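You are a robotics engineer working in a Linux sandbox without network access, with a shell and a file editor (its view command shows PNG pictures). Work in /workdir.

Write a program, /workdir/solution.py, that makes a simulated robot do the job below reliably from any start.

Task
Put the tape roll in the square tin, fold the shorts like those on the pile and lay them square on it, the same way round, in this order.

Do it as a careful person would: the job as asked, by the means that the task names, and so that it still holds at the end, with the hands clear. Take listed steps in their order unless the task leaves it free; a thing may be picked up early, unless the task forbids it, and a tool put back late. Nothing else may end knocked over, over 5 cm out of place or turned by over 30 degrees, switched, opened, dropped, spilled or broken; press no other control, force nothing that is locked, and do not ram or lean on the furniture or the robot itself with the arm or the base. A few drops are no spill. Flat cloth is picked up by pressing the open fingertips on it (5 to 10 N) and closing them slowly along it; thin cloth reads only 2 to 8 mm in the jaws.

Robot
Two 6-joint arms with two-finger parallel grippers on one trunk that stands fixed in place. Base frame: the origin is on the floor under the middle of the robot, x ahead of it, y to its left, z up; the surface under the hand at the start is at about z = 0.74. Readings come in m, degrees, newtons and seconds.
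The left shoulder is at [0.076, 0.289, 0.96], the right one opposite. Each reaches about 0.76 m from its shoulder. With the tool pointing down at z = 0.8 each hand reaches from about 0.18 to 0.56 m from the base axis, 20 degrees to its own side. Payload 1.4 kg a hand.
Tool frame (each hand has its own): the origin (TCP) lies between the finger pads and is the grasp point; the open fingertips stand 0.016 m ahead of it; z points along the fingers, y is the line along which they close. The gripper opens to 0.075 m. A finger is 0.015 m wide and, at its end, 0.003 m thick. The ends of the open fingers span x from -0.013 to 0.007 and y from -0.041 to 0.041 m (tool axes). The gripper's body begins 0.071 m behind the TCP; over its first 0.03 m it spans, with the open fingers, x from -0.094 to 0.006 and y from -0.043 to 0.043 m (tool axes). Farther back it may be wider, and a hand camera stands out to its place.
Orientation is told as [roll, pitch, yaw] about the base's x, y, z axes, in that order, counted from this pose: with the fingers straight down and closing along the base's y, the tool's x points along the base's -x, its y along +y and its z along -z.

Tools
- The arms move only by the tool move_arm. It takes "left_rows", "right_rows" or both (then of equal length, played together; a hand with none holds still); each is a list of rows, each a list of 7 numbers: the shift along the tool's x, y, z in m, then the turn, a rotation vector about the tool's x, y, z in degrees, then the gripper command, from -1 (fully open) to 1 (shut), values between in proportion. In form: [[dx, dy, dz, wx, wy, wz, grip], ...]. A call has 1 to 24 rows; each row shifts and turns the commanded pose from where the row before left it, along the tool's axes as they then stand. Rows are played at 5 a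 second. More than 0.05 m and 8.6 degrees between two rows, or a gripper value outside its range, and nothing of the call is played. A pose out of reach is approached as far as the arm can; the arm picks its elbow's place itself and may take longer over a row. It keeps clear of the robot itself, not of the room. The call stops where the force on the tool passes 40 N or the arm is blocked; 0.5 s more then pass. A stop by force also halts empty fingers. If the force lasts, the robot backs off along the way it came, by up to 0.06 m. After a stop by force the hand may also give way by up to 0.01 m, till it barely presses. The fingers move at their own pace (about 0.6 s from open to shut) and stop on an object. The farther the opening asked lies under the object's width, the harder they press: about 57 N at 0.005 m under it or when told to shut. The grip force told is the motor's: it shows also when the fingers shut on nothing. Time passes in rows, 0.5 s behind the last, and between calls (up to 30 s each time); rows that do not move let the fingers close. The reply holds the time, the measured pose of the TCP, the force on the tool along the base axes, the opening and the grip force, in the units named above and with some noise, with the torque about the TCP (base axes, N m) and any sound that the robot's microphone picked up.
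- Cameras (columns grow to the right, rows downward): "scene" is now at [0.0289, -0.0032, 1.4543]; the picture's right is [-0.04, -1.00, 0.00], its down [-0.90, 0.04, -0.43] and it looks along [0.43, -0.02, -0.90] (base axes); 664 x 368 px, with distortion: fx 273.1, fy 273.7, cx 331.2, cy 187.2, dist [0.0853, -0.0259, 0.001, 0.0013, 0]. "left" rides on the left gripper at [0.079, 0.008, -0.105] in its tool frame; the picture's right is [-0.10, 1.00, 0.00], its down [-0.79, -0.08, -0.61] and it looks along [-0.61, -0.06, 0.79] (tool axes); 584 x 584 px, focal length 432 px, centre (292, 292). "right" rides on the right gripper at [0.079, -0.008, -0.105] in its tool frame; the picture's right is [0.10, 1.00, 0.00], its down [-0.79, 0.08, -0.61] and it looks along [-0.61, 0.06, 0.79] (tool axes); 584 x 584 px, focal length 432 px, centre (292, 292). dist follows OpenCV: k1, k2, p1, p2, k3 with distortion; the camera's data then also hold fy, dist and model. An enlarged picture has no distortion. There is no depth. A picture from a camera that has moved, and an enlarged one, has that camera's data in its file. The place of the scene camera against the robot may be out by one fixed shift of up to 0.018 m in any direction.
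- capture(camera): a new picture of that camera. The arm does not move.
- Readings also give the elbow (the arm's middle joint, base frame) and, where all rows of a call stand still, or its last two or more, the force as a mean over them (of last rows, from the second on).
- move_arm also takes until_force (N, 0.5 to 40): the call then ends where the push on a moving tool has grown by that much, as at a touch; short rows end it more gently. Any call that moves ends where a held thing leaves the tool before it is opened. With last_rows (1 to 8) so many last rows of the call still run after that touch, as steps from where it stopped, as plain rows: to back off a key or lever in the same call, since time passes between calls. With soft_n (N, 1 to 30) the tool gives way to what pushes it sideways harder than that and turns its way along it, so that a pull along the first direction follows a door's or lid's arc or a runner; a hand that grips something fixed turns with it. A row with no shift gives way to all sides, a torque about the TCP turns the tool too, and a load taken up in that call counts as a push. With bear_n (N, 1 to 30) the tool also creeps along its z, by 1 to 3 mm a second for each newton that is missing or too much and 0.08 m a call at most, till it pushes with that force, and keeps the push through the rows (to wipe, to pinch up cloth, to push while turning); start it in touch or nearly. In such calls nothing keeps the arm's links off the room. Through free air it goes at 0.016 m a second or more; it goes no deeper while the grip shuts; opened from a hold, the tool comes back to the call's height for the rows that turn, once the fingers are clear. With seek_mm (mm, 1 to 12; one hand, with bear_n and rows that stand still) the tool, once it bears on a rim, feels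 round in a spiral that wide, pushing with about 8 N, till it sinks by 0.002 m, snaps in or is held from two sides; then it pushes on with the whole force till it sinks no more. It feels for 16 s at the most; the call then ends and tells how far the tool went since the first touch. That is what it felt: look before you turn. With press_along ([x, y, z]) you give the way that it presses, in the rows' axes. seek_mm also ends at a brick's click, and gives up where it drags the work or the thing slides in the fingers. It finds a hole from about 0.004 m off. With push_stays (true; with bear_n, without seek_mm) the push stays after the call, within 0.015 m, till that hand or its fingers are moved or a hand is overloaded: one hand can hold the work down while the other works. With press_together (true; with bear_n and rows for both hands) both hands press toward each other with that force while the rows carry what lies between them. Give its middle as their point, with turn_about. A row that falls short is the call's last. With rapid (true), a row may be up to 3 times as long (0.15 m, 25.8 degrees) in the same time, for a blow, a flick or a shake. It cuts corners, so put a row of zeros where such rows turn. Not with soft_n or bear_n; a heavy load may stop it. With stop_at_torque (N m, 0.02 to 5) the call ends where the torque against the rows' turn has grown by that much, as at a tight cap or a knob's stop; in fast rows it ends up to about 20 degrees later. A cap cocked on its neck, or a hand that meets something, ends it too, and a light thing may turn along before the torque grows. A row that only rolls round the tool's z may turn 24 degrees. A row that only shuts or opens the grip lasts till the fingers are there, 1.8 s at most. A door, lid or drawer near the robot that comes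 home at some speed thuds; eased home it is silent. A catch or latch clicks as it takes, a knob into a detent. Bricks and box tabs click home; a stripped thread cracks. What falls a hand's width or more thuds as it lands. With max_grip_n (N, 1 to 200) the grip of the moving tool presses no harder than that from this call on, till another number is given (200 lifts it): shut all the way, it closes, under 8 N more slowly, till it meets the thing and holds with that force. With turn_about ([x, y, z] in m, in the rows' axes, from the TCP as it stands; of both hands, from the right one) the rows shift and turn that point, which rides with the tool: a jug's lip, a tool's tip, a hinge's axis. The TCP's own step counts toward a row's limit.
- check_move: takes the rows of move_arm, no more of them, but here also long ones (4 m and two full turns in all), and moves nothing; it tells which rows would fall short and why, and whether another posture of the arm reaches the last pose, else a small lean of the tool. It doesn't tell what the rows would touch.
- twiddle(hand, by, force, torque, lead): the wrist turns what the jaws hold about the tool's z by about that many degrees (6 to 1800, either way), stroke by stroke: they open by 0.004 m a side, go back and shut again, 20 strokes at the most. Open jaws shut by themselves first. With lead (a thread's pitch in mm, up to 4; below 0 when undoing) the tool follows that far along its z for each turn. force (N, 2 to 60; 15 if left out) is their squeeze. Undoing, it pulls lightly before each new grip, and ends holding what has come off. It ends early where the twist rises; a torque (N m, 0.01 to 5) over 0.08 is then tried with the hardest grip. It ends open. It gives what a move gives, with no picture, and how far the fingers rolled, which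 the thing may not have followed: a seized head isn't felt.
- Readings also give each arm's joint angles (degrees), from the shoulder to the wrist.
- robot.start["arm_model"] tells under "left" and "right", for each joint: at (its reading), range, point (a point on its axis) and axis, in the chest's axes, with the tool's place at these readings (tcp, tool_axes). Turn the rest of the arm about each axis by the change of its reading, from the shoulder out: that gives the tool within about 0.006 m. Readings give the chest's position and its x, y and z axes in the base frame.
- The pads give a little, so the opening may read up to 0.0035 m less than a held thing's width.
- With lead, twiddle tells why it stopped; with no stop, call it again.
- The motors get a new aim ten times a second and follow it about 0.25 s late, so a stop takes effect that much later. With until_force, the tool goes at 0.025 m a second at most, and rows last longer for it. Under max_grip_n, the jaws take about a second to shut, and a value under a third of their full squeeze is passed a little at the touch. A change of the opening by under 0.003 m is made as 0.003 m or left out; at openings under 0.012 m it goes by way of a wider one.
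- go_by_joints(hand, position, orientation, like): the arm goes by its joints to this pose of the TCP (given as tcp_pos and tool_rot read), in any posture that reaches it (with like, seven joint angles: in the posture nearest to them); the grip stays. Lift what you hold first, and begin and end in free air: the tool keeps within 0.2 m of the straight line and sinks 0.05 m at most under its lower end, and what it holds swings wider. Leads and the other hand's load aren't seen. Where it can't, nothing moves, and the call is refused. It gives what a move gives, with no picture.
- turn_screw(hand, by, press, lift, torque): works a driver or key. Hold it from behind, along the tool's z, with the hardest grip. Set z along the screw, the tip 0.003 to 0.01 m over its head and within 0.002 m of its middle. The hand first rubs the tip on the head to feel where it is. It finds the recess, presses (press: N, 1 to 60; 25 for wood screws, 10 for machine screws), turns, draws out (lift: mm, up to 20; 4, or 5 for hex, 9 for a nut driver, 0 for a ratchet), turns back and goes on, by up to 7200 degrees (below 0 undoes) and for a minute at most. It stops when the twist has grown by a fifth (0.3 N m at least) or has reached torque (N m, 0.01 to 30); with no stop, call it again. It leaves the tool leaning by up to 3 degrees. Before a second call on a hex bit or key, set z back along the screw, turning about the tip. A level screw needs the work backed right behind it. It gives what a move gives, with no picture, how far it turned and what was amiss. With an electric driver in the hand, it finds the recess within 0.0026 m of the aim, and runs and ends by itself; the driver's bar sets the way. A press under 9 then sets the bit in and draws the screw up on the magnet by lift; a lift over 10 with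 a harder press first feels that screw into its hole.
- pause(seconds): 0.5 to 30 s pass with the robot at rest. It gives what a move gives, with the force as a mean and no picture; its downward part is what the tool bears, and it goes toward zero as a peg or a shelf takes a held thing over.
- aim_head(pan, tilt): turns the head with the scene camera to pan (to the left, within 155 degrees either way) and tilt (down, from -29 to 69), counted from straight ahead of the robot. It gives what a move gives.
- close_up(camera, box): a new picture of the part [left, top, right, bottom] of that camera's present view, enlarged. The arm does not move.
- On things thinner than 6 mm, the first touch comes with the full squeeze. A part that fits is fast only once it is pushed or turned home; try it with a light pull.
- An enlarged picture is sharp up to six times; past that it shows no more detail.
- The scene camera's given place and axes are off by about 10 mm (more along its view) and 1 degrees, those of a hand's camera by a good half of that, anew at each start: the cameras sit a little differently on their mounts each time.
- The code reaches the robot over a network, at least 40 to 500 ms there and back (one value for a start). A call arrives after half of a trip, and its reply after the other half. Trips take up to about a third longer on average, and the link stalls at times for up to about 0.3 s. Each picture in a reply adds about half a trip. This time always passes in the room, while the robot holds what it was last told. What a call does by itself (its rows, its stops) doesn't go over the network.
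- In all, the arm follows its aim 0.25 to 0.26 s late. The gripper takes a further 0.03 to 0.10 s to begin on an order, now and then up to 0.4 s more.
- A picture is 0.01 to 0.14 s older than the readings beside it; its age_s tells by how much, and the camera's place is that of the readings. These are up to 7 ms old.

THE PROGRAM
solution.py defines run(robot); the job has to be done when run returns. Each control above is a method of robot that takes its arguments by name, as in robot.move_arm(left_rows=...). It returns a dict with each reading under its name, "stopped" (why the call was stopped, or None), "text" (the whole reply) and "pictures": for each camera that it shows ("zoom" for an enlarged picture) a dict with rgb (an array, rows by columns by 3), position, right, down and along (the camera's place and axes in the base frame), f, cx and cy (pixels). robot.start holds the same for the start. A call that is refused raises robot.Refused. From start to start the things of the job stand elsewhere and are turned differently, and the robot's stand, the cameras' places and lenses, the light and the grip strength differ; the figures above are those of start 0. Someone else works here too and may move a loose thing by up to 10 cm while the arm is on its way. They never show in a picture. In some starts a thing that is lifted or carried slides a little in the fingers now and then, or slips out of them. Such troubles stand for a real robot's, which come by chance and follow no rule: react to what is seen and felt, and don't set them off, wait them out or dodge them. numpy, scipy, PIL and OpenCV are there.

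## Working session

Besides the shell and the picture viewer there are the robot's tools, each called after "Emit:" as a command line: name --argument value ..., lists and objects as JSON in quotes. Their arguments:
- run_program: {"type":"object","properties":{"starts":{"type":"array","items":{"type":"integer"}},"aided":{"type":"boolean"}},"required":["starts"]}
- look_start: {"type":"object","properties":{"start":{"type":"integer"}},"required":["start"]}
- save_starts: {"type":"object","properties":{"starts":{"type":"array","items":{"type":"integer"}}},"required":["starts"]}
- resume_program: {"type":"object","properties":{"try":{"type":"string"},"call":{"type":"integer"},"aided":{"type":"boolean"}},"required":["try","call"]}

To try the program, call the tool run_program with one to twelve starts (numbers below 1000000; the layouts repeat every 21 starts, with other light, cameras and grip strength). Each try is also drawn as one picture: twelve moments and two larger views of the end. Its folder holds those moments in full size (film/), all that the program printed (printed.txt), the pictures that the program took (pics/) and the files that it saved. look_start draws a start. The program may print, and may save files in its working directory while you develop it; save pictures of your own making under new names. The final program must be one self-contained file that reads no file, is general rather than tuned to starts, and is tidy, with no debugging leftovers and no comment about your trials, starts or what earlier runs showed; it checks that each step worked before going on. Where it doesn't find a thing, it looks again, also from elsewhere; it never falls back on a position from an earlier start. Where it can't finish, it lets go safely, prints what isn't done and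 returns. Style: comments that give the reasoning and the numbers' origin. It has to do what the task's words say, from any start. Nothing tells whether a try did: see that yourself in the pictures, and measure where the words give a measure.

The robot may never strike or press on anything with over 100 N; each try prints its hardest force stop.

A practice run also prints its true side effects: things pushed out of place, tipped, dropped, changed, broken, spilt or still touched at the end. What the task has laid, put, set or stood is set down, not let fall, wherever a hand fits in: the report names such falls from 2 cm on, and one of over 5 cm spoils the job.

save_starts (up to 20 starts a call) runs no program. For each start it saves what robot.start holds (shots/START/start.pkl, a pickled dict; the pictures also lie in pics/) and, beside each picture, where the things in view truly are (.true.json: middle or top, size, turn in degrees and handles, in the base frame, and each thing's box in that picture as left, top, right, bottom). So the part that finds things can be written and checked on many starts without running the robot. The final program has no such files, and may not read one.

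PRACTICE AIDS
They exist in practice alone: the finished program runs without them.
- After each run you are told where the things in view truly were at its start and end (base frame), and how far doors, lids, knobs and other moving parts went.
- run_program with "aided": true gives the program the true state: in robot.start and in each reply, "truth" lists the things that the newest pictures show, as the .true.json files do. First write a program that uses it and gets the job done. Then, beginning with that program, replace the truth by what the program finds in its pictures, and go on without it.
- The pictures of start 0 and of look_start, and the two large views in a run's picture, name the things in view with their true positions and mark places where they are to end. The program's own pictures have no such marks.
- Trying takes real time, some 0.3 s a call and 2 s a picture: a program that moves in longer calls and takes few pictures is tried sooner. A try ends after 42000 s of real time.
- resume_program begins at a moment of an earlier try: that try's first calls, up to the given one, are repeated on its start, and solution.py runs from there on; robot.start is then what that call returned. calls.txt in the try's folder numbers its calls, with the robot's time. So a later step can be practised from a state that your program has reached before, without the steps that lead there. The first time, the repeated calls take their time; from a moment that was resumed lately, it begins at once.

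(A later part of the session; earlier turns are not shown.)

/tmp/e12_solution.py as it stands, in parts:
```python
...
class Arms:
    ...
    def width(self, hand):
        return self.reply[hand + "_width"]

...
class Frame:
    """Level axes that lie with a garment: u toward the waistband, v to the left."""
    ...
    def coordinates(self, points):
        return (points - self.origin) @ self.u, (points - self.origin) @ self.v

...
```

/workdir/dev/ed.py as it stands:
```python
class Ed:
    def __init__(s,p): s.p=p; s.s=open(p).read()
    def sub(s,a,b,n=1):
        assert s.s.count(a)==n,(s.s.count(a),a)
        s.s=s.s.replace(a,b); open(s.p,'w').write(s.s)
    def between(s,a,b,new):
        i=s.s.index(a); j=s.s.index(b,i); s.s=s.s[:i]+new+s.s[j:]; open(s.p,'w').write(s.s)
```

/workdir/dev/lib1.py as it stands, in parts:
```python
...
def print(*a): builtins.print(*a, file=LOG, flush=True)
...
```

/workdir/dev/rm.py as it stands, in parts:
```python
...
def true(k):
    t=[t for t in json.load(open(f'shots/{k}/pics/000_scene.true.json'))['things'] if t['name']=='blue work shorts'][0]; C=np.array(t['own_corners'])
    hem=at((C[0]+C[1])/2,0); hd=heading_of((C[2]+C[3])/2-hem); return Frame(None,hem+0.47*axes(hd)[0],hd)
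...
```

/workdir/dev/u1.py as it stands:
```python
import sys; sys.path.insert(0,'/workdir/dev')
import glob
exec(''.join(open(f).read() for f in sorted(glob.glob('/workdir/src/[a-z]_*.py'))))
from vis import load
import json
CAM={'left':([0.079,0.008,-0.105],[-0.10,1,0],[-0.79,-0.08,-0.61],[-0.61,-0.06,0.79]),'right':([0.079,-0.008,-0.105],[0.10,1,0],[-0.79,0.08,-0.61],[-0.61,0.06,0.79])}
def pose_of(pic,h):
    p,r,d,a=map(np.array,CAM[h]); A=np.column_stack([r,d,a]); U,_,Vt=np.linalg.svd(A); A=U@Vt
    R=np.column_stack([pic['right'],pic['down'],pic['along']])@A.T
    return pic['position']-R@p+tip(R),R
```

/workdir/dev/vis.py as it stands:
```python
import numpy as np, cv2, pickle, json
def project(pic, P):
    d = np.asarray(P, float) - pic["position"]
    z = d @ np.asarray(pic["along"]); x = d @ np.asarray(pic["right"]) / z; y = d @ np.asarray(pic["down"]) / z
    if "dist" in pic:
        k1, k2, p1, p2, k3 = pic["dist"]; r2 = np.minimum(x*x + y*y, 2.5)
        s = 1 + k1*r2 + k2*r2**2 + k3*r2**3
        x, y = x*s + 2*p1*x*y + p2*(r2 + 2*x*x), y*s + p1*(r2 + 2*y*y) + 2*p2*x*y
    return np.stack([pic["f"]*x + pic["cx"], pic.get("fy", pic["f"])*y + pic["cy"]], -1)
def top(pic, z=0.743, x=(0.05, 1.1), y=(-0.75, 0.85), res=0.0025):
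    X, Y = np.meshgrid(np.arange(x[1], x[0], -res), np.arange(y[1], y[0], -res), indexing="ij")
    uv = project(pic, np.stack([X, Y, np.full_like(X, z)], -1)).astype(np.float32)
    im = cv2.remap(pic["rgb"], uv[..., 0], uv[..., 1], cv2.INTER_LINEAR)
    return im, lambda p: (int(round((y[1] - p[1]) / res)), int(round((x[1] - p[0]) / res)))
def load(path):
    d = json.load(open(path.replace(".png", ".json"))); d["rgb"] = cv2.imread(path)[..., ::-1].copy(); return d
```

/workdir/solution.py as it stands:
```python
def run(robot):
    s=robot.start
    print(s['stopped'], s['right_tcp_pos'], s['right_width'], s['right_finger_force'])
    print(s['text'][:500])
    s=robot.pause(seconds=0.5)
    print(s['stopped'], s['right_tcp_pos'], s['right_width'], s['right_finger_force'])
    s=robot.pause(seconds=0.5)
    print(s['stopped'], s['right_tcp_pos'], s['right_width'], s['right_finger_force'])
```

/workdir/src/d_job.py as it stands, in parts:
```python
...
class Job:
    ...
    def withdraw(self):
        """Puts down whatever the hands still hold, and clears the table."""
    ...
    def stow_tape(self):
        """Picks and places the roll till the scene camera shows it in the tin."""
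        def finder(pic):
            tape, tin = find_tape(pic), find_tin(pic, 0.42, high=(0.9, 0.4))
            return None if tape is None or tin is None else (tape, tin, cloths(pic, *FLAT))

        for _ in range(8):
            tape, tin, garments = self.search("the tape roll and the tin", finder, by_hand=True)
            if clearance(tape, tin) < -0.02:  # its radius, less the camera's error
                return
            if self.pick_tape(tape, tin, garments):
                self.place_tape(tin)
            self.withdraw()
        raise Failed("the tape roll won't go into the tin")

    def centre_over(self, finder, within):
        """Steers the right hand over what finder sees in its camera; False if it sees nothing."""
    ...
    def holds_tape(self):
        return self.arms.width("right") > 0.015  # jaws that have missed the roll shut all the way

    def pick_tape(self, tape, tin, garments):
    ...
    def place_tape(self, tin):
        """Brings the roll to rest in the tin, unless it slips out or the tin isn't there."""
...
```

Emit:
resume_program --try "068_start293" --call 16

```text
start 293: the program ran to its end; ended at 27 s after 2 calls; force stops 0; side effects: ws tape is still touched; picture: runs/072_start293/film.png
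truly, at the start (base frame, m): tape roll middle [0.303, -0.216, 0.749], turned -4.0 degrees; tin top [0.279, -0.384, 0.744], turned -95.0 degrees; blue work shorts middle [0.449, 0.164, 0.743], its own corners (two of the hem, then the upper outer ends) [[0.238, 0.5, 0.747], [0.185, -0.132, 0.746], [0.673, -0.054, 0.747], [0.705, 0.338, 0.751]], the middle of its top edge [0.69, 0.144, 0.742], 100% lying open; square tin middle [0.279, -0.384, 0.755], turned -95.0 degrees; folded work shorts middle [0.55, -0.309, 0.764], turned -92.0 degrees; folded work shorts middle [0.542, -0.321, 0.748], turned -94.0 degrees
truly, at the end (base frame, m): tape roll middle [0.302, -0.215, 0.75], turned -4.0 degrees; tin top [0.279, -0.384, 0.744], turned -95.0 degrees; blue work shorts middle [0.449, 0.164, 0.743], its own corners (two of the hem, then the upper outer ends) [[0.238, 0.5, 0.747], [0.185, -0.132, 0.746], [0.673, -0.054, 0.747], [0.705, 0.338, 0.751]], the middle of its top edge [0.69, 0.144, 0.742], 100% lying open; square tin middle [0.279, -0.384, 0.755], turned -95.0 degrees; folded work shorts middle [0.55, -0.309, 0.764], turned -92.0 degrees; folded work shorts middle [0.542, -0.321, 0.748], turned -94.0 degrees
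None [0.298, -0.2183, 0.7561] 0.0487 30.5
time: 25.1
left_tcp_pos: [0.138, 0.5938, 1.0014]
left_tool_rot: [0.1, -9.3, 75.0]
left_force: [0.0, 0.2, -1.6]
left_mean force: [0.29, 0.11, -1.48]
left_wrist_torque: [0.04, 0.03, 0.03]
left_width: 0.075
left_finger_force: 0.1
left_joint angles: [-75.1, 8.1, 0.0, 90.0, 72.5, 90.1, -0.1]
left_elbow: [0.0752, 0.3549, 1.221]
right_tcp_pos: [0.298, -0.2183, 0.7561]
right_tool_rot: [0.3, -0.3, 18.4]
right_force: [-0.5, 0.0, 1.2]
right_mean force: [-0.26, -0.38, 0.94]
right_wrist_torque: [-0.04, -0.05
None [0.2978, -0.2181, 0.756] 0.0487 30.3
None [0.2978, -0.2181, 0.756] 0.0487 30.4
```

```bash
cd /workdir && python dev/piles.py 068 -1 4 0.001; cat dev/build.py; ls dev; grep -l "left the tool" runs/*/printed.txt 2>/dev/null | wc -l
```

```text
"""build.py [experiment] : joins the parts into solution.py"""
import sys,glob,pickle
s=''.join(open(f).read() for f in sorted(glob.glob('/workdir/src/[a-z]_*.py')))
if len(sys.argv)>1:
    L=pickle.load(open('/workdir/dev/layouts.pkl','rb'))
    s+=open('/workdir/dev/hook.py').read().replace('@PILES@',str([[round(float(x),4) for x in (*L[k]['o'][:2],L[k]['ppsi'])] for k in range(20)]))+open(f'/workdir/dev/{sys.argv[1]}.py').read()
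open('/workdir/solution.py','w').write(s)
areas.py
build.py
calib.py
chain.py
chain2.py
chain3.py
dry.py
dry10.py
dry2.py
dry3.py
dry4.py
dry5.py
dry6.py
dry7.py
dry8.py
dry9.py
drylib.py
e1.py
e10.py
e11.py
e12.py
e13.py
e14.py
e15.py
e16.py
e17.py
e2.py
e2b.py
e3.py
e4.py
e5.py
e6.py
e7.py
e8.py
e9.py
ed.py
f1.py
faults.py
flat.pkl
fr.py
gap.py
grow.py
hist.py
hook.py
kin.py
layouts.pkl
lib0.py
lib1.py
lifts.pkl
loc.py
loc2.py
loc3.py
loc4.py
loc5.py
loc6.py
loc7.py
logs.sh
m2.py
mid.py
mont.py
n1.py
n2.py
n3.py
opt.py
opt3.py
opt4.py
own.npy
p1.py
p2.py
p3.py
p4.py
p5.py
p5b.py
p6.py
p7.py
par.npy
par1.npy
par2.npy
piles.py
pin.py
ply.py
q1.py
q2.py
q3.py
q4.py
q5.py
q6.py
r1.py
r2.py
r3.py
rect.py
reg.py
rm.py
sc1.py
sc2.py
sc3.py
see1.py
see2.py
slid.py
swt.py
t1.py
t2.py
t3.py
t4.py
t5.py
t6.py
thr.py
tin1.py
tops.py
trace.py
tw.py
tw2.py
u1.py
v.sh
var.py
vis.py
w1.py
w2.py
3
```

View /workdir/m0.png

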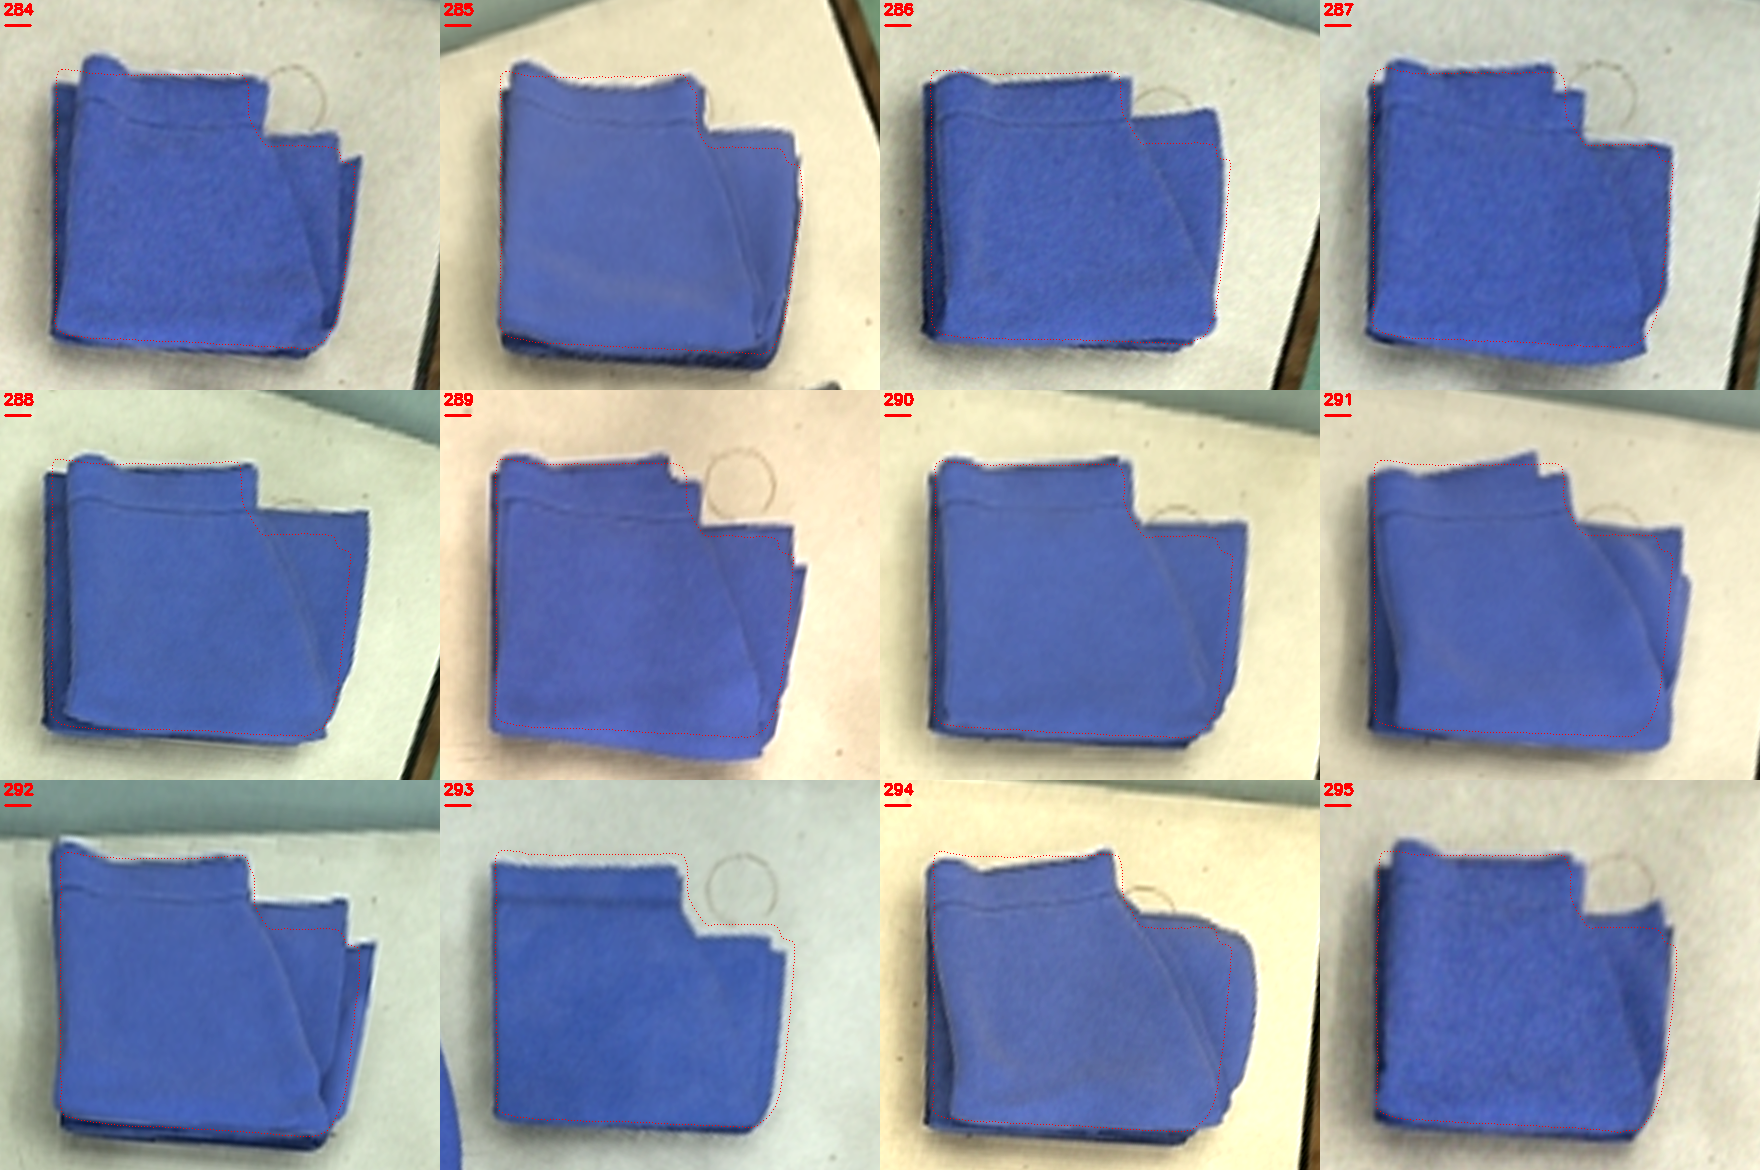

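```bash
cd /workdir && python - <<'E'
exec(open('dev/ed.py').read()); e=Ed('src/d_job.py')
e.sub('''        return self.arms.width("right") > 0.015  # jaws that have missed the roll shut all the way
''','''        """Jaws that have missed or lost the roll shut all the way, and till they are there they press on nothing."""
        return self.arms.width("right") > 0.015 and self.arms.reply["right_finger_force"] > 5
''')
e.sub('''                self.place_tape(tin)
            self.withdraw()
''','''                self.place_tape(tin)
            if not self.holds_tape():
                self.rest = {}  # shut fingers that went down again would catch in the roll's core
            self.withdraw()
''')
E
python dev/build.py; ls runs/068_start294; cat dev/reg.py dev/piles.py dev/rect.py
```

```text
calls.txt
film
film.png
pics
printed.txt
solution.py
import glob,re,sys,numpy as np
def pts(line): return {n:tuple(map(float,v.split(','))) for n,v in re.findall(r'(\w+)\(([-\d.,]+)\)',line)}
rows=[]
for r in sys.argv[1:]:
  for d in glob.glob(f'runs/{r}_start*'):
    t=open(d+'/log.txt').read(); s=int(d.split('start')[1])
    if 'pinch r' in t or '\nend' not in t: continue
    g=lambda k: pts(re.findall(rf'\n{k} (.*)',t)[-1])
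    f,u,m,e=g('folded'),g('up'),g('mid'),g('end')
    p=re.search(r'pinch l w=([\d.]+) d=\((.*?)\).* r w=([\d.]+) d=\((.*?)\)',t); dl=eval(p[2]); dr=eval(p[4])
    al=eval(re.findall(r'at l (\(.*\))',t)[0]); ar=eval(re.findall(r'at r (\(.*\))',t)[0])
    rows.append((s%21,r,s,f,u,m,e,float(p[1]),float(p[3]),dl,dr,al,ar))
print('L run start | fold HLu HLv WLv Nz| up HLu HRu HLv HRv| wl wr dlu dru| hands l r | mid HLv HRv Nv | end HLv HRv Nv HLu HRu Nu WRu')
for L,r,s,f,u,m,e,wl,wr,dl,dr,al,ar in sorted(rows,key=lambda x:min(x[6]['HL'][1],x[6]['HR'][1])):
    print(f"{L:2d} {r} {s} | {f['HL'][0]:4.1f} {f['HL'][1]:5.1f} {f['WL'][1]:5.1f} {f['N'][2]:3.1f}| {u['HL'][0]:3.1f} {u['HR'][0]:3.1f} {u['HL'][1]:5.1f} {u['HR'][1]:5.1f}| {wl:3.1f} {wr:3.1f} {dl[0]:3d} {dr[0]:3d}| {al[1]:3d} {ar[1]:4d} {al[0]-ar[0]:3d}| {m['HL'][1]:5.1f} {m['HR'][1]:5.1f} {m['N'][1]:4.1f} | {e['HL'][1]:5.1f} {e['HR'][1]:5.1f} {e['N'][1]:4.1f} {e['HL'][0]:4.1f} {e['HR'][0]:4.1f} {e['N'][0]:4.1f} {e['WR'][0]:4.1f}")
"""piles.py run idx cols res [starts] : top-down views in the pile's frame from the idx-th zooms, with the pile's first outline"""
exec(open('/workdir/dev/u1.py').read())
run=sys.argv[1]; idx=[int(i) for i in sys.argv[2].split(',')]; cols=int(sys.argv[3]); res=float(sys.argv[4]); only=sys.argv[5:]
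ds=sorted(glob.glob(f'runs/{run}_start*'),key=lambda d:int(d.split('start')[1])); ims=[]
for i in idx:
  for d in ds:
    if only and d.split('start')[1] not in only: continue
    sc=sorted(glob.glob(d+'/pics/*scene.png')); zs=sorted(glob.glob(d+'/pics/*zoom.png')) or sc
    if len(zs)<abs(i): continue
    first=load(sc[1]); _,rise,turn=fit_pattern(max(cloths(moved(first,0),*FLAT),key=lambda c:c.area)); turn=camera_axes(first)@turn
    fix=lambda p: moved(p,rise*Z,turn@camera_axes(p),p['position']); first=fix(first)
    f=pile_frame(min(cloths(first,*PILED),key=lambda c:c.area))
    B,A=np.meshgrid(np.arange(0.06,-0.38,-res),np.arange(0.33,-0.06,-res)); W=f.point(0,0,0.768)+A[...,None]*f.u+B[...,None]*f.v
    top=lambda pic,dz: cv2.remap(pic['rgb'],np.float32(project(pic,W+dz*Z)),None,cv2.INTER_CUBIC)
    im=top(fix(load(zs[i])),0.016); m=blue(im)>0; im=np.clip(255*(im/255.)**1.0*170/np.median(im[...,2][m]),0,255).astype(np.uint8)
    c=max(cv2.findContours(blue(top(first,0)),cv2.RETR_EXTERNAL,cv2.CHAIN_APPROX_NONE)[0],key=cv2.contourArea)
    for x,y in c[::3,0]: im[y,x]=(255,0,0)
    cv2.line(im,(5,25),(5+int(0.025/res),25),(255,0,0),2)
    cv2.putText(im,d.split('start')[1],(3,14),0,0.5,(255,0,0),2); ims.append(im)
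while len(ims)%cols: ims.append(np.zeros_like(ims[0]))
cv2.imwrite('m0.png',np.vstack([np.hstack(ims[i:i+cols]) for i in range(0,len(ims),cols)])[...,::-1])
exec(open('/workdir/dev/u1.py').read())
import pickle
L=pickle.load(open('dev/layouts.pkl','rb'))
for k in range(20):
    best=None
    for f in sorted(glob.glob(f'shots/{k}/**/*.true.json',recursive=True)):
        d=json.load(open(f))
        for t in d['things']:
            if t['name']=='folded work shorts' and t['centre'][2]>0.76: best=t
    if not best: print(k,None); continue
    F=Frame(None,at(L[k]['o'],0),L[k]['ppsi'])
    print(k,np.round(F.coordinates(np.array(best['centre'])),3),round(best['yaw']+90-L[k]['ppsi'],1),best['size'])
```

```bash
cd /workdir && ls -d runs/0[3-6]* | sed 's/_start.*//' | sort | uniq -c | awk '$1>3' | tr '\n' ' '; echo; python dev/reg.py 036 037 043 059 060 2>&1 | cut -c1-170; cat dev/hook.py dev/e6.py
```

```text
     12 runs/030      12 runs/031      12 runs/032      12 runs/033      12 runs/034       8 runs/035       6 runs/036      12 runs/037      12 runs/038       4 runs/043       6 runs/059       6 runs/060       6 runs/067      12 runs/068 
L run start | fold HLu HLv WLv Nz| up HLu HRu HLv HRv| wl wr dlu dru| hands l r | mid HLv HRv Nv | end HLv HRv Nv HLu HRu Nu WRu
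16 037 268 |  1.5 -32.1 -17.7 1.3| 5.9 3.3 -31.6 -31.5| 6.0 8.0  19  11| -29 -233  13| -32.8 -30.2  0.3 | -32.9 -31.2  0.4 15.9 20.0 25.3 26.6
18 037 270 |  0.0 -33.2 -17.2 3.8| 5.0 5.0 -32.8 -32.3| 4.6 8.1  16  11| -22 -225  13| -31.1 -30.5  1.7 | -32.4 -32.5  0.5 17.0 18.0 22.9 26.1
 0 037 252 |  1.6 -32.4 -16.4 1.7| 5.9 4.0 -32.2 -31.9| 4.3 6.8  18   7| -30 -230   6| -32.0 -29.8  0.7 | -32.3 -31.3  0.6 14.7 18.7 25.7 27.2
 0 059 252 |  1.4 -32.5 -18.1 2.2| 5.1 2.1 -31.6 -31.4| 7.4 3.7   8   8| -33 -227   8| -31.6 -31.1 -0.9 | -32.1 -31.4  0.5 15.2 19.3 26.0 27.5
 7 043 280 |  0.2 -30.2 -17.5 1.4| 2.1 1.4 -29.8 -31.4| 6.4 4.1   7   0| -28 -220  32| -31.9 -30.9 -1.1 | -31.7 -30.2  0.7 16.3 19.8 26.0 26.6
12 059 180 |  0.8 -32.9 -17.7 2.1| 3.0 2.0 -30.8 -31.3| 4.4 7.5  11   1| -36 -241   8| -28.1 -30.1  2.2 | -28.8 -31.4  1.1 17.5 19.5 25.2 27.3
 7 037 259 |  0.8 -31.4 -18.1 1.5| 5.4 4.5 -31.0 -31.4| 8.5 6.8  20  12| -27 -226  17| -30.9 -30.7  0.9 | -31.2 -30.9  1.4 16.3 18.2 25.1 27.0
 8 043 281 |  0.9 -30.5 -18.0 1.5| 2.5 1.0 -28.4 -30.6| 7.4 4.3  18  -5| -23 -232  23| -30.5 -30.1  1.0 | -31.0 -30.4  1.9 17.7 21.1 26.1 27.9
 8 060 260 |  0.6 -31.2 -17.6 1.4| 3.9 1.5 -28.5 -30.7| 7.9 6.5  14   6| -26 -225  20| -30.7 -29.5 -0.4 | -31.0 -29.9  0.3 16.8 20.7 26.1 26.7
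 7 060 259 |  0.6 -30.5 -17.7 1.3| 4.1 2.1 -30.5 -30.8| 7.2 4.9  14   0| -27 -226  18| -31.3 -29.5  0.4 | -31.0 -29.9  1.1 15.9 19.9 25.7 26.8
 8 060 281 |  0.8 -31.8 -18.4 1.9| 3.8 2.8 -30.9 -31.6| 7.1 6.8  14  -1| -30 -225  20| -31.2 -30.9 -2.1 | -31.0 -30.3 -0.5 18.0 20.5 26.2 26.6
 6 059 279 |  0.2 -30.8 -18.5 1.7| 2.8 2.4 -28.9 -31.1| 6.6 4.2  15   1| -36 -233   2| -28.3 -30.5  0.1 | -28.5 -30.8  0.1 14.5 17.5 26.7 29.0
10 036 241 |  0.4 -32.1 -18.6 2.1| 4.4 3.1 -30.5 -30.4| 7.4 4.2  14  16| -23 -223  16| -30.1 -29.3 -0.8 | -30.7 -29.8 -0.5 17.9 20.2 26.0 28.1
15 037 267 |  1.4 -33.2 -17.5 1.9| 4.8 2.1 -31.5 -31.0| 8.2 4.2   9  15| -25 -218   7| -28.6 -27.4  0.6 | -30.7 -29.4 -0.3 17.9 21.4 26.1 26.5
12 043 264 |  1.2 -30.6 -16.9 0.9| 5.0 2.7 -29.9 -31.2| 4.6 4.9   9   3| -31 -243  17| -30.5 -30.1 -3.1 | -30.7 -30.4 -2.1 16.0 19.4 27.4 25.6
11 036 242 |  0.1 -30.7 -18.2 1.6| 4.8 4.4 -29.8 -30.8| 7.6 4.3  20  10| -16 -235  14| -30.3 -30.2  0.4 | -30.6 -30.3  0.7 17.5 18.8 25.4 28.8
19 060 271 |  0.0 -30.4 -18.2 1.5| 4.2 2.3 -30.2 -31.2| 7.1 4.3  11   8| -35 -238  17| -31.8 -29.5 -3.9 | -30.6 -27.8 -1.3 16.8 22.3 26.6 25.5
12 037 264 |  1.5 -32.8 -17.5 1.6| 5.5 3.0 -31.4 -31.3| 10.0 6.9  17  17| -36 -238  17| -28.1 -29.9 -1.3 | -28.3 -30.5 -0.5 16.2 20.0 26.5 26.5
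 6 059 195 | -0.2 -30.8 -18.4 2.1| 2.9 2.2 -29.4 -31.1| 7.6 4.7  10  -5| -28 -232  -1| -25.4 -28.6  1.5 | -27.1 -30.3 -0.1 18.0 18.8 26.5 28.2
 5 037 257 |  0.2 -29.4 -17.8 1.4| 3.4 2.5 -28.1 -30.4| 10.4 7.4  12   7| -25 -238  18| -28.6 -29.7 -0.9 | -28.8 -30.1 -0.5 18.4 20.7 26.3 28.0
 8 037 260 |  0.7 -31.0 -18.2 1.6| 4.2 3.4 -30.3 -31.3| 6.5 5.0   8   3| -23 -229  19| -30.1 -29.5 -0.6 | -30.0 -29.0  0.5 17.5 19.7 27.5 27.6
 6 037 258 |  2.7 -31.9 -16.0 0.7| 6.4 2.0 -31.1 -30.8| 6.1 6.4  15  10| -32 -225  -4| -25.2 -28.0  2.2 | -26.2 -29.8  1.1 13.8 20.5 25.1 28.2
15 059 267 |  0.6 -31.4 -18.1 1.7| 5.1 2.4 -30.2 -31.0| 8.7 8.0  16  14| -29 -230   5| -26.5 -27.6  0.7 | -28.3 -29.8 -0.6 18.5 21.6 25.9 26.6
19 060 250 |  0.2 -30.2 -18.9 1.9| 4.1 3.0 -29.6 -30.9| 6.6 6.2  11   3| -31 -238  17| -30.5 -30.1 -2.8 | -29.8 -28.6 -0.6 17.5 20.0 26.9 26.1
 1 037 253 | -0.1 -31.6 -19.2 2.1| 5.3 4.2 -30.9 -31.3| 9.0 6.7  19  16| -25 -238  20| -29.9 -28.4 -1.9 | -29.7 -27.6 -0.1 18.3 20.3 26.2 26.9
 7 060 280 |  0.2 -30.5 -18.3 1.6| 1.7 1.1 -29.8 -31.1| 6.9 3.7  -1  -3| -22 -228  24| -31.0 -30.1 -1.5 | -29.7 -28.3  0.9 16.6 19.8 26.9 26.7
 6 059 258 |  1.4 -30.1 -15.8 0.7| 3.6 0.7 -27.9 -30.3| 8.0 5.2  15  -7| -29 -229   1| -24.6 -28.0  1.3 | -25.3 -29.6 -0.1 15.5 20.3 27.0 28.5
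19 043 271 |  0.1 -30.3 -17.8 1.3| 4.1 1.8 -30.1 -30.7| 6.2 4.7  11   6| -30 -238  25| -31.3 -28.2 -3.7 | -29.5 -26.4 -0.7 17.5 23.2 27.0 26.1
19 037 271 |  0.3 -30.8 -18.3 1.6| 4.0 1.4 -30.3 -30.9| 7.4 6.5  13  12| -29 -240  19| -28.7 -29.0 -3.0 | -29.0 -28.0 -0.9 19.0 22.9 26.2 26.1
13 037 265 | -0.3 -32.6 -19.8 2.5| 4.7 2.6 -30.2 -29.6| 8.1 4.4  22  25| -27 -222  14| -22.3 -27.6 -0.5 | -22.7 -27.1  0.0 17.5 21.7 25.4 26.9


# ==== development only
import sys, pickle, builtins, time, traceback
LOG = open('log.txt', 'w')
def log(*a): builtins.print(*a, file=LOG, flush=True)
HEMS = [[0.2965, 0.1975], [0.2695, 0.2555], [0.275, 0.2665], [0.214, 0.186], [0.2865, 0.2805], [0.2135, 0.282], [0.2965, 0.16], [0.277, 0.29], [0.246, 0.276], [0.187, 0.174], [0.271, 0.274], [0.255, 0.306], [0.306, 0.226], [0.194, 0.1845], [0.282, 0.234], [0.2935, 0.173], [0.212, 0.1665], [0.243, 0.248], [0.2285, 0.203], [0.2945, 0.293]]
PILES = @PILES@
def things(r):
    t = r.get("truth", []); return t["things"] if isinstance(t, dict) else t
def mm(v): return "(" + ",".join(f"{1000*x:.0f}" for x in v) + ")"
class G: pass
def setup(robot):
    G.robot = robot; G.k = None
    if not things(robot.start): log("pile ?"); return
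    t = [t for t in things(robot.start) if t["name"] == "blue work shorts"][0]; C = np.array(t["own_corners"])
    hem = at((C[0] + C[1]) / 2, 0); G.k = int(np.argmin([norm(hem[:2] - q) for q in HEMS]))
    G.shorts = Frame(None, hem, heading_of((C[2] + C[3]) / 2 - hem)); x, y, a = PILES[G.k]; G.pile = Frame(None, np.array([x, y, 0]), a)
    log("pile", G.k, x, y, a)
def report(tag, frame, zoom=True):
    c = project(G.scene, frame.point(0.2, -0.15))
    r = G.robot.close_up(camera="scene", box=[int(c[0] - 130), max(0, int(c[1] - 90)), int(c[0] + 130), int(c[1] + 100)])
    for t in things(r):
        if t["name"] == "blue work shorts":
            C = np.array(t["own_corners"] + [t["neck"]]); a, b = frame.coordinates(C)
            log(tag, " ".join(f"{n}({x*100:.1f},{y*100:.1f},{(c[2]-TABLE)*100:.1f})" for n, x, y, c in zip(("HL", "HR", "WR", "WL", "N"), a, b, C)), "top", t["top_z"], t["lies_open"], "w", mm([G.job.arms.width(h) * 10 for h in SIDE]))
            if tag == "end": log("corners", np.round(100 * np.transpose(frame.coordinates(np.array(t["corners"] + [t["centre"]]))), 1).tolist())
def wrap(cls, name, after):
    f = getattr(cls, name)
    def g(self, *a, **k):
        r = f(self, *a, **k); after(self, r, *a, **k); return r
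    setattr(cls, name, g)
def _play(self, r, paths, **k):
    if not r: log("  PLAY failed", round(self.reply["time"], 1), self.reply["stopped"], [(k, v) for k, v in self.reply.items() if "reach" in k])
wrap(Arms, "play", _play)
wrap(Job, "sight", lambda s, r, P, *a: log("  sight", *[h[0] + mm(p - P[h][0]) + mm(P[h][1] @ turn_between(P[h][1], R) / 1000) for h, (p, R) in r.items()]))
wrap(Job, "check_cameras", lambda s, r: log("  mount", round(s.scene_error[0] * 1000), np.degrees(s.scene_error[1]).round(1), {h[0]: mm(v) for h, v in s.mount.items()}))
wrap(Job, "pick_tape", lambda s, r, *a: log("  pick", r, mm(s.arms.pose("right")[0]), s.arms.width("right")))
wrap(Job, "place_tape", lambda s, r, *a: log("  place", mm(s.arms.pose("right")[0]), s.arms.width("right"), s.arms.reply["time"]))
wrap(Job, "pinch", lambda s, r, poses, *a: log("  pinch", *[f"{h[0]} w={s.arms.width(h)*1000:.1f} d={mm(r[h][0]-p)} r={np.round(R@turn_between(R,r[h][1])).astype(int)}" for h, (p, R) in poses.items()]))
_locate = locate
def locate(pic, point, R, garments, **k):
    r = _locate(pic, point, R, garments, **k); log("    re" if k else "    locate", None if r is None else mm(r[0] - point)); return r
class Spy:
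    def __init__(s, r): s.r = r; s.t = 0
    def pause(s, **k):
        r = s.r.pause(**k); s.t = r['time'] * (r['time'] > 5); return r
    def __getattr__(s, n): return getattr(s.r, n)
    def move_arm(s, **k):
        r = s.r.move_arm(**k)
        if getattr(s, "t", 0) and k.get("rapid"): log("    rapid", len(k["right_rows"]), round(r["time"] - s.t, 2))
        s.t = 0
        if r["stopped"]: log("    stop", round(r["time"], 1), r["stopped"][:200], r["left_force"], r["right_force"])
        return r
wrap(Job, "scene_picture", lambda s, r: setattr(G, "scene", r))
wrap(Job, "withdraw", lambda s, r: log("  withdraw", round(s.arms.reply["time"]), *[sys.exc_info()[1]] * (sys.exc_info()[1] is not None)))
_init = Job.__init__
def _i(s, robot):
    setup(robot); G.job = s; _init(s, Spy(robot))
Job.__init__ = _i
def widths(): return mm([G.job.arms.width(h) * 10 for h in SIDE])

_run = run
def run(robot):
    try: _run(robot)
    except Exception as x: log(traceback.format_exc()); print("EXCEPTION", repr(x))
def pile_of(): return G.pile if G.k is not None else G.seen
def _taken(s, r): G.seen = r[0]; log("  lifted", widths())
wrap(Job, "take_up", _taken)
wrap(Job, "fold_in_half", lambda s, r: G.k is None or report("folded", G.shorts))
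wrap(Job, "swing_down", lambda s, r, swing: log("landed", mm(G.seen.coordinates(swing[-1]["left"][0])), widths()))
def _mid(s, r, pile):
    log("  waist", r and round(r * 1000)); report("mid", pile_of())
wrap(Job, "waist_offset", _mid)
_check = Job.check_stack
def _c(s, pile):
    s.arms.park(); report("end", pile_of()); _check(s, pile)
Job.check_stack = _c
wrap(Job, "resight", lambda s, r, h, pile: log("at", h[0], mm([*pile.coordinates(at(r, 0)), r[2] - PILE_TOP])))
_notch = fringe
def fringe(*a):
    r = _notch(*a); log("notch", r); G.k is None or report("up", G.shorts); return r
```

Emit:
run_program --starts '[293]'

```text
start 293: the program ran to its end; ended at 127 s after 80 calls; force stops 0; side effects: none; picture: runs/073_start293/film.png
truly, at the start (base frame, m): tape roll middle [0.303, -0.216, 0.749], turned -4.0 degrees; tin top [0.279, -0.384, 0.744], turned -95.0 degrees; blue work shorts middle [0.449, 0.164, 0.743], its own corners (two of the hem, then the upper outer ends) [[0.238, 0.5, 0.747], [0.185, -0.132, 0.746], [0.673, -0.054, 0.747], [0.705, 0.338, 0.751]], the middle of its top edge [0.69, 0.144, 0.742], 100% lying open; square tin middle [0.279, -0.384, 0.755], turned -95.0 degrees; folded work shorts middle [0.55, -0.309, 0.764], turned -92.0 degrees; folded work shorts middle [0.542, -0.321, 0.748], turned -94.0 degrees
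truly, at the end (base frame, m): tape roll middle [0.281, -0.388, 0.753], turned -72.0 degrees; tin top [0.279, -0.384, 0.744], turned -95.0 degrees; blue work shorts middle [0.531, -0.291, 0.781], its own corners (two of the hem, then the upper outer ends) [[0.591, -0.474, 0.762], [0.6, -0.478, 0.781], [0.688, -0.334, 0.775], [0.667, -0.341, 0.79]], the middle of its top edge [0.665, -0.152, 0.793], 31% lying open; square tin middle [0.279, -0.384, 0.755], turned -95.0 degrees
```

```bash
cd /workdir && cat > dev/endt.py <<'E'
"""endt.py : reads 'start corners neck' lines from stdin, prints them in the pile's frame"""
exec(open('/workdir/dev/u1.py').read())
import pickle
L=pickle.load(open('dev/layouts.pkl','rb'))
for line in sys.stdin:
    s,rest=line.split(' ',1); k=int(s)%21
    if k==20: continue
    F=Frame(None,at(L[k]['o'],0),L[k]['ppsi']); C=np.array(eval(rest)); a,b=F.coordinates(C)
    print(s,'L',k,' '.join(f'{n}({100*x:.1f},{100*y:.1f},{100*(c[2]-.74):.1f})' for n,x,y,c in zip(('HL','HR','WR','WL','N'),a,b,C)))
E
python dev/endt.py <<'E'
284 [[0.7, -0.321, 0.777], [0.722, -0.295, 0.778], [0.763, -0.201, 0.777], [0.74, -0.209, 0.794],[0.724, -0.029, 0.799]]
285 [[0.743, -0.378, 0.774], [0.775, -0.391, 0.772], [0.841, -0.314, 0.776], [0.83, -0.3, 0.793],[0.896, -0.126, 0.781]]
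286 [[0.723, -0.383, 0.771], [0.741, -0.37, 0.783], [0.746, -0.261, 0.776], [0.732, -0.277, 0.787],[0.668, -0.1, 0.795]]
287 [[0.695, -0.376, 0.773], [0.722, -0.4, 0.777], [0.785, -0.267, 0.774], [0.751, -0.297, 0.787],[0.737, -0.106, 0.799]]
288 [[0.626, -0.549, 0.772], [0.659, -0.544, 0.782], [0.703, -0.43, 0.775], [0.681, -0.424, 0.791],[0.678, -0.237, 0.787]]
289 [[0.559, -0.482, 0.773], [0.603, -0.47, 0.778], [0.683, -0.35, 0.775], [0.644, -0.377, 0.782],[0.672, -0.187, 0.799]]
290 [[0.628, -0.446, 0.77], [0.645, -0.443, 0.781], [0.718, -0.317, 0.775], [0.694, -0.323, 0.789],[0.692, -0.134, 0.793]]
291 [[0.677, -0.451, 0.746], [0.708, -0.42, 0.772], [0.777, -0.275, 0.774], [0.748, -0.307, 0.781],[0.717, -0.117, 0.8]]
292 [[0.827, -0.272, 0.771], [0.873, -0.245, 0.78], [0.915, -0.125, 0.775], [0.897, -0.14, 0.786],[0.892, 0.053, 0.795]]
294 [[0.716, -0.439, 0.773], [0.74, -0.485, 0.751], [0.817, -0.344, 0.774], [0.797, -0.336, 0.79],[0.776, -0.153, 0.787]]
295 [[0.678, -0.368, 0.776], [0.696, -0.36, 0.782], [0.758, -0.272, 0.777], [0.729, -0.279, 0.792],[0.751, -0.092, 0.794]]
E
python dev/piles.py 068 -2,-1 4 0.0012 291 294 288 290
```

```text
284 L 11 HL(17.8,-30.1,3.7) HR(20.5,-28.1,3.8) WR(26.5,-19.7,3.7) WL(24.1,-20.0,5.4) N(26.3,-2.1,5.9)
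285 L 12 HL(17.6,-29.4,3.4) HR(21.0,-29.8,3.2) WR(25.4,-20.6,3.6) WL(23.9,-19.6,5.3) N(25.8,-1.0,4.1)
286 L 13 HL(20.3,-28.4,3.1) HR(22.5,-27.8,4.3) WR(26.7,-17.8,3.6) WL(24.9,-18.8,4.7) N(25.1,0.0,5.5)
287 L 14 HL(17.0,-27.3,3.3) HR(19.2,-30.2,3.7) WR(27.8,-18.2,3.4) WL(24.0,-20.6,4.7) N(26.1,-1.5,5.9)
288 L 15 HL(18.0,-31.1,3.2) HR(21.3,-30.8,4.2) WR(26.6,-19.8,3.5) WL(24.4,-19.0,5.1) N(25.6,-0.4,4.7)
289 L 16 HL(15.9,-31.4,3.3) HR(20.3,-29.9,3.8) WR(27.6,-17.5,3.5) WL(23.9,-20.4,4.2) N(25.6,-1.3,5.9)
290 L 17 HL(18.3,-31.2,3.0) HR(20.0,-31.0,4.1) WR(27.5,-18.5,3.5) WL(25.1,-19.0,4.9) N(25.3,-0.1,5.3)
291 L 18 HL(15.4,-32.3,0.6) HR(18.9,-29.7,3.2) WR(27.7,-16.2,3.4) WL(24.4,-19.0,4.1) N(23.9,0.2,6.0)
292 L 19 HL(16.8,-31.3,3.1) HR(21.5,-28.9,4.0) WR(26.4,-17.2,3.5) WL(24.5,-18.6,4.6) N(25.1,0.7,5.5)
294 L 0 HL(16.5,-26.7,3.3) HR(18.7,-31.4,1.1) WR(27.0,-17.7,3.4) WL(25.1,-16.8,5.0) N(23.8,1.6,4.7)
295 L 1 HL(18.6,-29.0,3.6) HR(20.4,-28.2,4.2) WR(26.7,-19.4,3.7) WL(23.8,-20.1,5.2) N(26.1,-1.4,5.4)
```

View /workdir/m0.png

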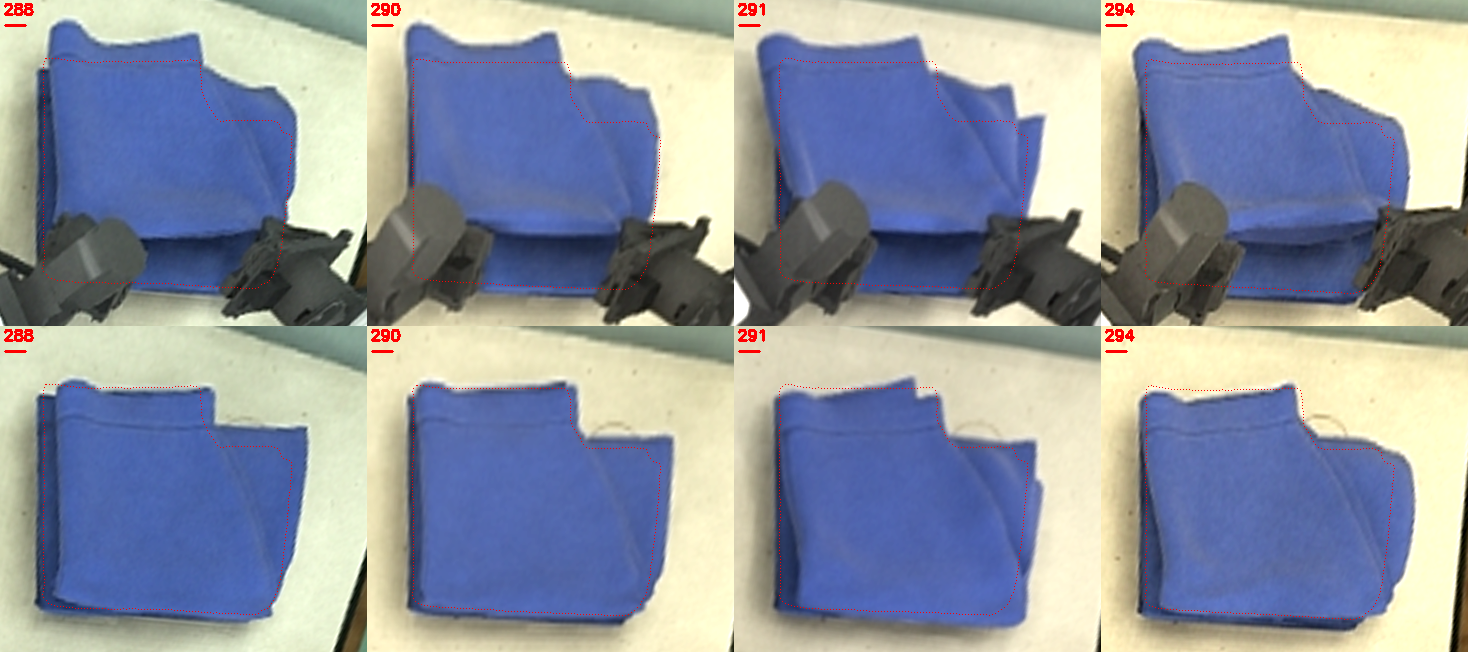

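Emit:
resume_program --try "068_start293" --call 1

```text
start 293: the program ran to its end; ended at 137 s after 83 calls; force stops 0; side effects: none; picture: runs/074_start293/film.png
truly, at the start (base frame, m): tape roll middle [0.303, -0.216, 0.749], turned -4.0 degrees; tin top [0.279, -0.384, 0.744], turned -95.0 degrees; blue work shorts middle [0.449, 0.164, 0.743], its own corners (two of the hem, then the upper outer ends) [[0.238, 0.5, 0.747], [0.185, -0.132, 0.746], [0.673, -0.054, 0.747], [0.705, 0.338, 0.751]], the middle of its top edge [0.69, 0.144, 0.742], 100% lying open; square tin middle [0.279, -0.384, 0.755], turned -95.0 degrees; folded work shorts middle [0.55, -0.309, 0.764], turned -92.0 degrees; folded work shorts middle [0.542, -0.321, 0.748], turned -94.0 degrees
truly, at the end (base frame, m): tape roll middle [0.281, -0.389, 0.753], turned -71.0 degrees; tin top [0.279, -0.384, 0.744], turned -95.0 degrees; blue work shorts middle [0.536, -0.293, 0.781], its own corners (two of the hem, then the upper outer ends) [[0.594, -0.47, 0.773], [0.608, -0.472, 0.776], [0.694, -0.346, 0.775], [0.671, -0.347, 0.789]], the middle of its top edge [0.681, -0.161, 0.795], 32% lying open; square tin middle [0.279, -0.384, 0.755], turned -95.0 degrees
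```

```bash
cd /workdir && for d in runs/037* runs/043* runs/059* runs/060*; do s=${d##*start}; echo -n "L$((s%21)) ${d#runs/} "; grep "^corners" $d/log.txt | cut -c9- | tr -d '\n'; grep "^end" $d/log.txt | sed 's/.*top/ top/' | cut -c1-18; done | sort -V; python - <<'E'
import json,glob
d=json.load(open(sorted(glob.glob('/workdir/shots/0/**/*scene*.true.json',recursive=True))[0]))
for t in d['things']:
    if 'shorts' in t['name']: print(t)
print([k for k in d])
E
```

```text
L0 037_start252 [[26.0, 0.4], [0.5, -0.2], [-1.7, -28.0], [18.7, -31.3], [11.1, -13.3]] top 0.803 0.33 w 
L0 059_start252 [[26.2, 0.6], [0.6, 0.4], [-0.9, -28.3], [19.3, -31.4], [11.4, -13.3]] top 0.802 0.33 w 
L1 037_start253 [[26.4, -0.0], [0.8, 1.1], [-1.3, -25.8], [20.6, -27.9], [11.6, -12.5]] top 0.802 0.31 w 
L5 037_start257 [[0.5, 0.6], [1.0, -27.3], [20.7, -30.1], [26.6, 0.0], [11.7, -13.0]] top 0.807 0.32 w 
L6 037_start258 [[24.8, 1.7], [-0.3, -1.4], [-1.4, -27.5], [20.5, -29.8], [11.6, -12.9]] top 0.813 0.32 w 
L6 059_start195 [[26.5, -0.1], [0.1, 0.1], [0.6, -27.0], [18.8, -30.3], [11.7, -12.9]] top 0.813 0.31 w 
L6 059_start258 [[26.7, 0.6], [0.5, 0.5], [1.1, -28.0], [20.3, -29.6], [12.0, -12.9]] top 0.799 0.33 w 
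L6 059_start279 [[26.9, 0.8], [0.1, 0.1], [-0.6, -27.0], [17.5, -30.8], [11.5, -12.6]] top 0.809 0.32 w 
L7 037_start259 [[25.1, 1.4], [-0.3, 0.7], [-0.5, -27.7], [18.2, -30.9], [10.9, -12.8]] top 0.8 0.32 w (7
L7 043_start280 [[26.0, 0.7], [0.3, 0.4], [-0.3, -27.3], [19.8, -30.2], [11.4, -12.7]] top 0.819 0.31 w 
L7 060_start259 [[25.7, 1.1], [-0.3, -0.2], [-0.5, -27.2], [19.9, -29.9], [11.1, -12.8]] top 0.808 0.32 w 
L7 060_start280 [[0.0, 1.3], [-0.2, -26.0], [19.8, -28.3], [26.9, 0.9], [11.3, -11.8]] top 0.822 0.31 w 
L8 037_start260 [[0.2, 0.4], [0.5, -26.4], [19.7, -29.0], [27.5, 0.5], [11.9, -12.3]] top 0.812 0.31 w 
L8 043_start281 [[26.1, 1.9], [0.9, -0.6], [1.1, -27.2], [21.1, -30.4], [12.6, -12.6]] top 0.813 0.32 w 
L8 060_start260 [[1.2, 0.8], [-1.7, -25.1], [20.7, -29.9], [26.1, 0.3], [11.6, -12.8]] top 0.803 0.32 w 
L8 060_start281 [[0.8, 0.1], [-1.6, -24.9], [20.5, -30.3], [26.4, -0.5], [11.7, -12.9]] top 0.802 0.31 w 
L12 037_start264 [[1.0, -0.8], [-1.4, -26.1], [20.0, -30.5], [26.5, -0.5], [11.5, -13.6]] top 0.809 0.31 w 
L12 043_start264 [[1.3, 0.0], [-2.3, -25.5], [20.1, -29.9], [27.4, -2.1], [11.5, -14.0]] top 0.806 0.32 w 
L12 059_start180 [[0.1, -1.2], [-1.1, -27.6], [19.5, -31.4], [25.3, 1.0], [11.3, -13.5]] top 0.807 0.32 w 
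L13 037_start265 [[25.6, 0.7], [-0.7, 0.2], [-0.2, -26.9], [21.7, -27.1], [11.5, -12.5]] top 0.804 0.3 w (
L15 037_start267 [[26.1, -0.3], [0.2, 0.4], [-1.4, -27.2], [21.4, -29.4], [11.6, -13.4]] top 0.8 0.32 w (7
L15 059_start267 [[25.9, -0.6], [1.0, 0.6], [-1.5, -26.0], [21.6, -29.8], [11.8, -13.3]] top 0.803 0.31 w 
L16 037_start268 [[25.3, 0.4], [0.8, -0.8], [-0.7, -28.8], [20.0, -31.2], [11.6, -13.8]] top 0.804 0.33 w 
L18 037_start270 [[23.1, 1.0], [0.5, -0.2], [-2.1, -27.8], [18.0, -32.5], [10.6, -13.8]] top 0.807 0.31 w 
L19 037_start271 [[0.6, 0.7], [-1.2, -25.8], [22.9, -28.0], [26.2, -0.9], [11.7, -12.8]] top 0.806 0.31 w 
L19 043_start271 [[0.5, 0.6], [0.4, -26.9], [23.2, -26.4], [27.0, -0.7], [11.6, -12.4]] top 0.813 0.31 w 
L19 060_start250 [[-0.1, 0.7], [-1.9, -25.4], [20.0, -28.6], [26.9, -0.6], [11.1, -12.5]] top 0.8 0.32 w (7
L19 060_start271 [[0.5, 1.0], [-1.5, -25.2], [22.3, -27.8], [26.6, -1.3], [11.1, -12.9]] top 0.814 0.32 w 
{'name': 'blue work shorts', 'centre': [0.534, 0.186, 0.743], 'corners': [[0.784, 0.368, 0.751], [0.312, 0.514, 0.747], [0.281, -0.119, 0.746], [0.765, -0.025, 0.747]], 'top_z': 0.758, 'own_corners': [[0.312, 0.514, 0.747], [0.281, -0.119, 0.746], [0.765, -0.025, 0.747], [0.784, 0.368, 0.751]], 'lies_open': 1.0, 'neck': [0.776, 0.174, 0.742], 'box': [133, 84, 364, 220]}
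{'name': 'folded work shorts', 'centre': [0.675, -0.322, 0.764], 'size': [0.317, 0.278, 0.016], 'yaw': -88.0, 'tilt': 0, 'foot_top_z': [0.756, 0.772], 'box': [360, 71, 465, 137]}
{'name': 'folded work shorts', 'centre': [0.669, -0.332, 0.748], 'size': [0.317, 0.278, 0.016], 'yaw': -90.0, 'tilt': 0, 'foot_top_z': [0.737, 0.758], 'box': [398, 131, 461, 137]}
['time_s', 'things']
```

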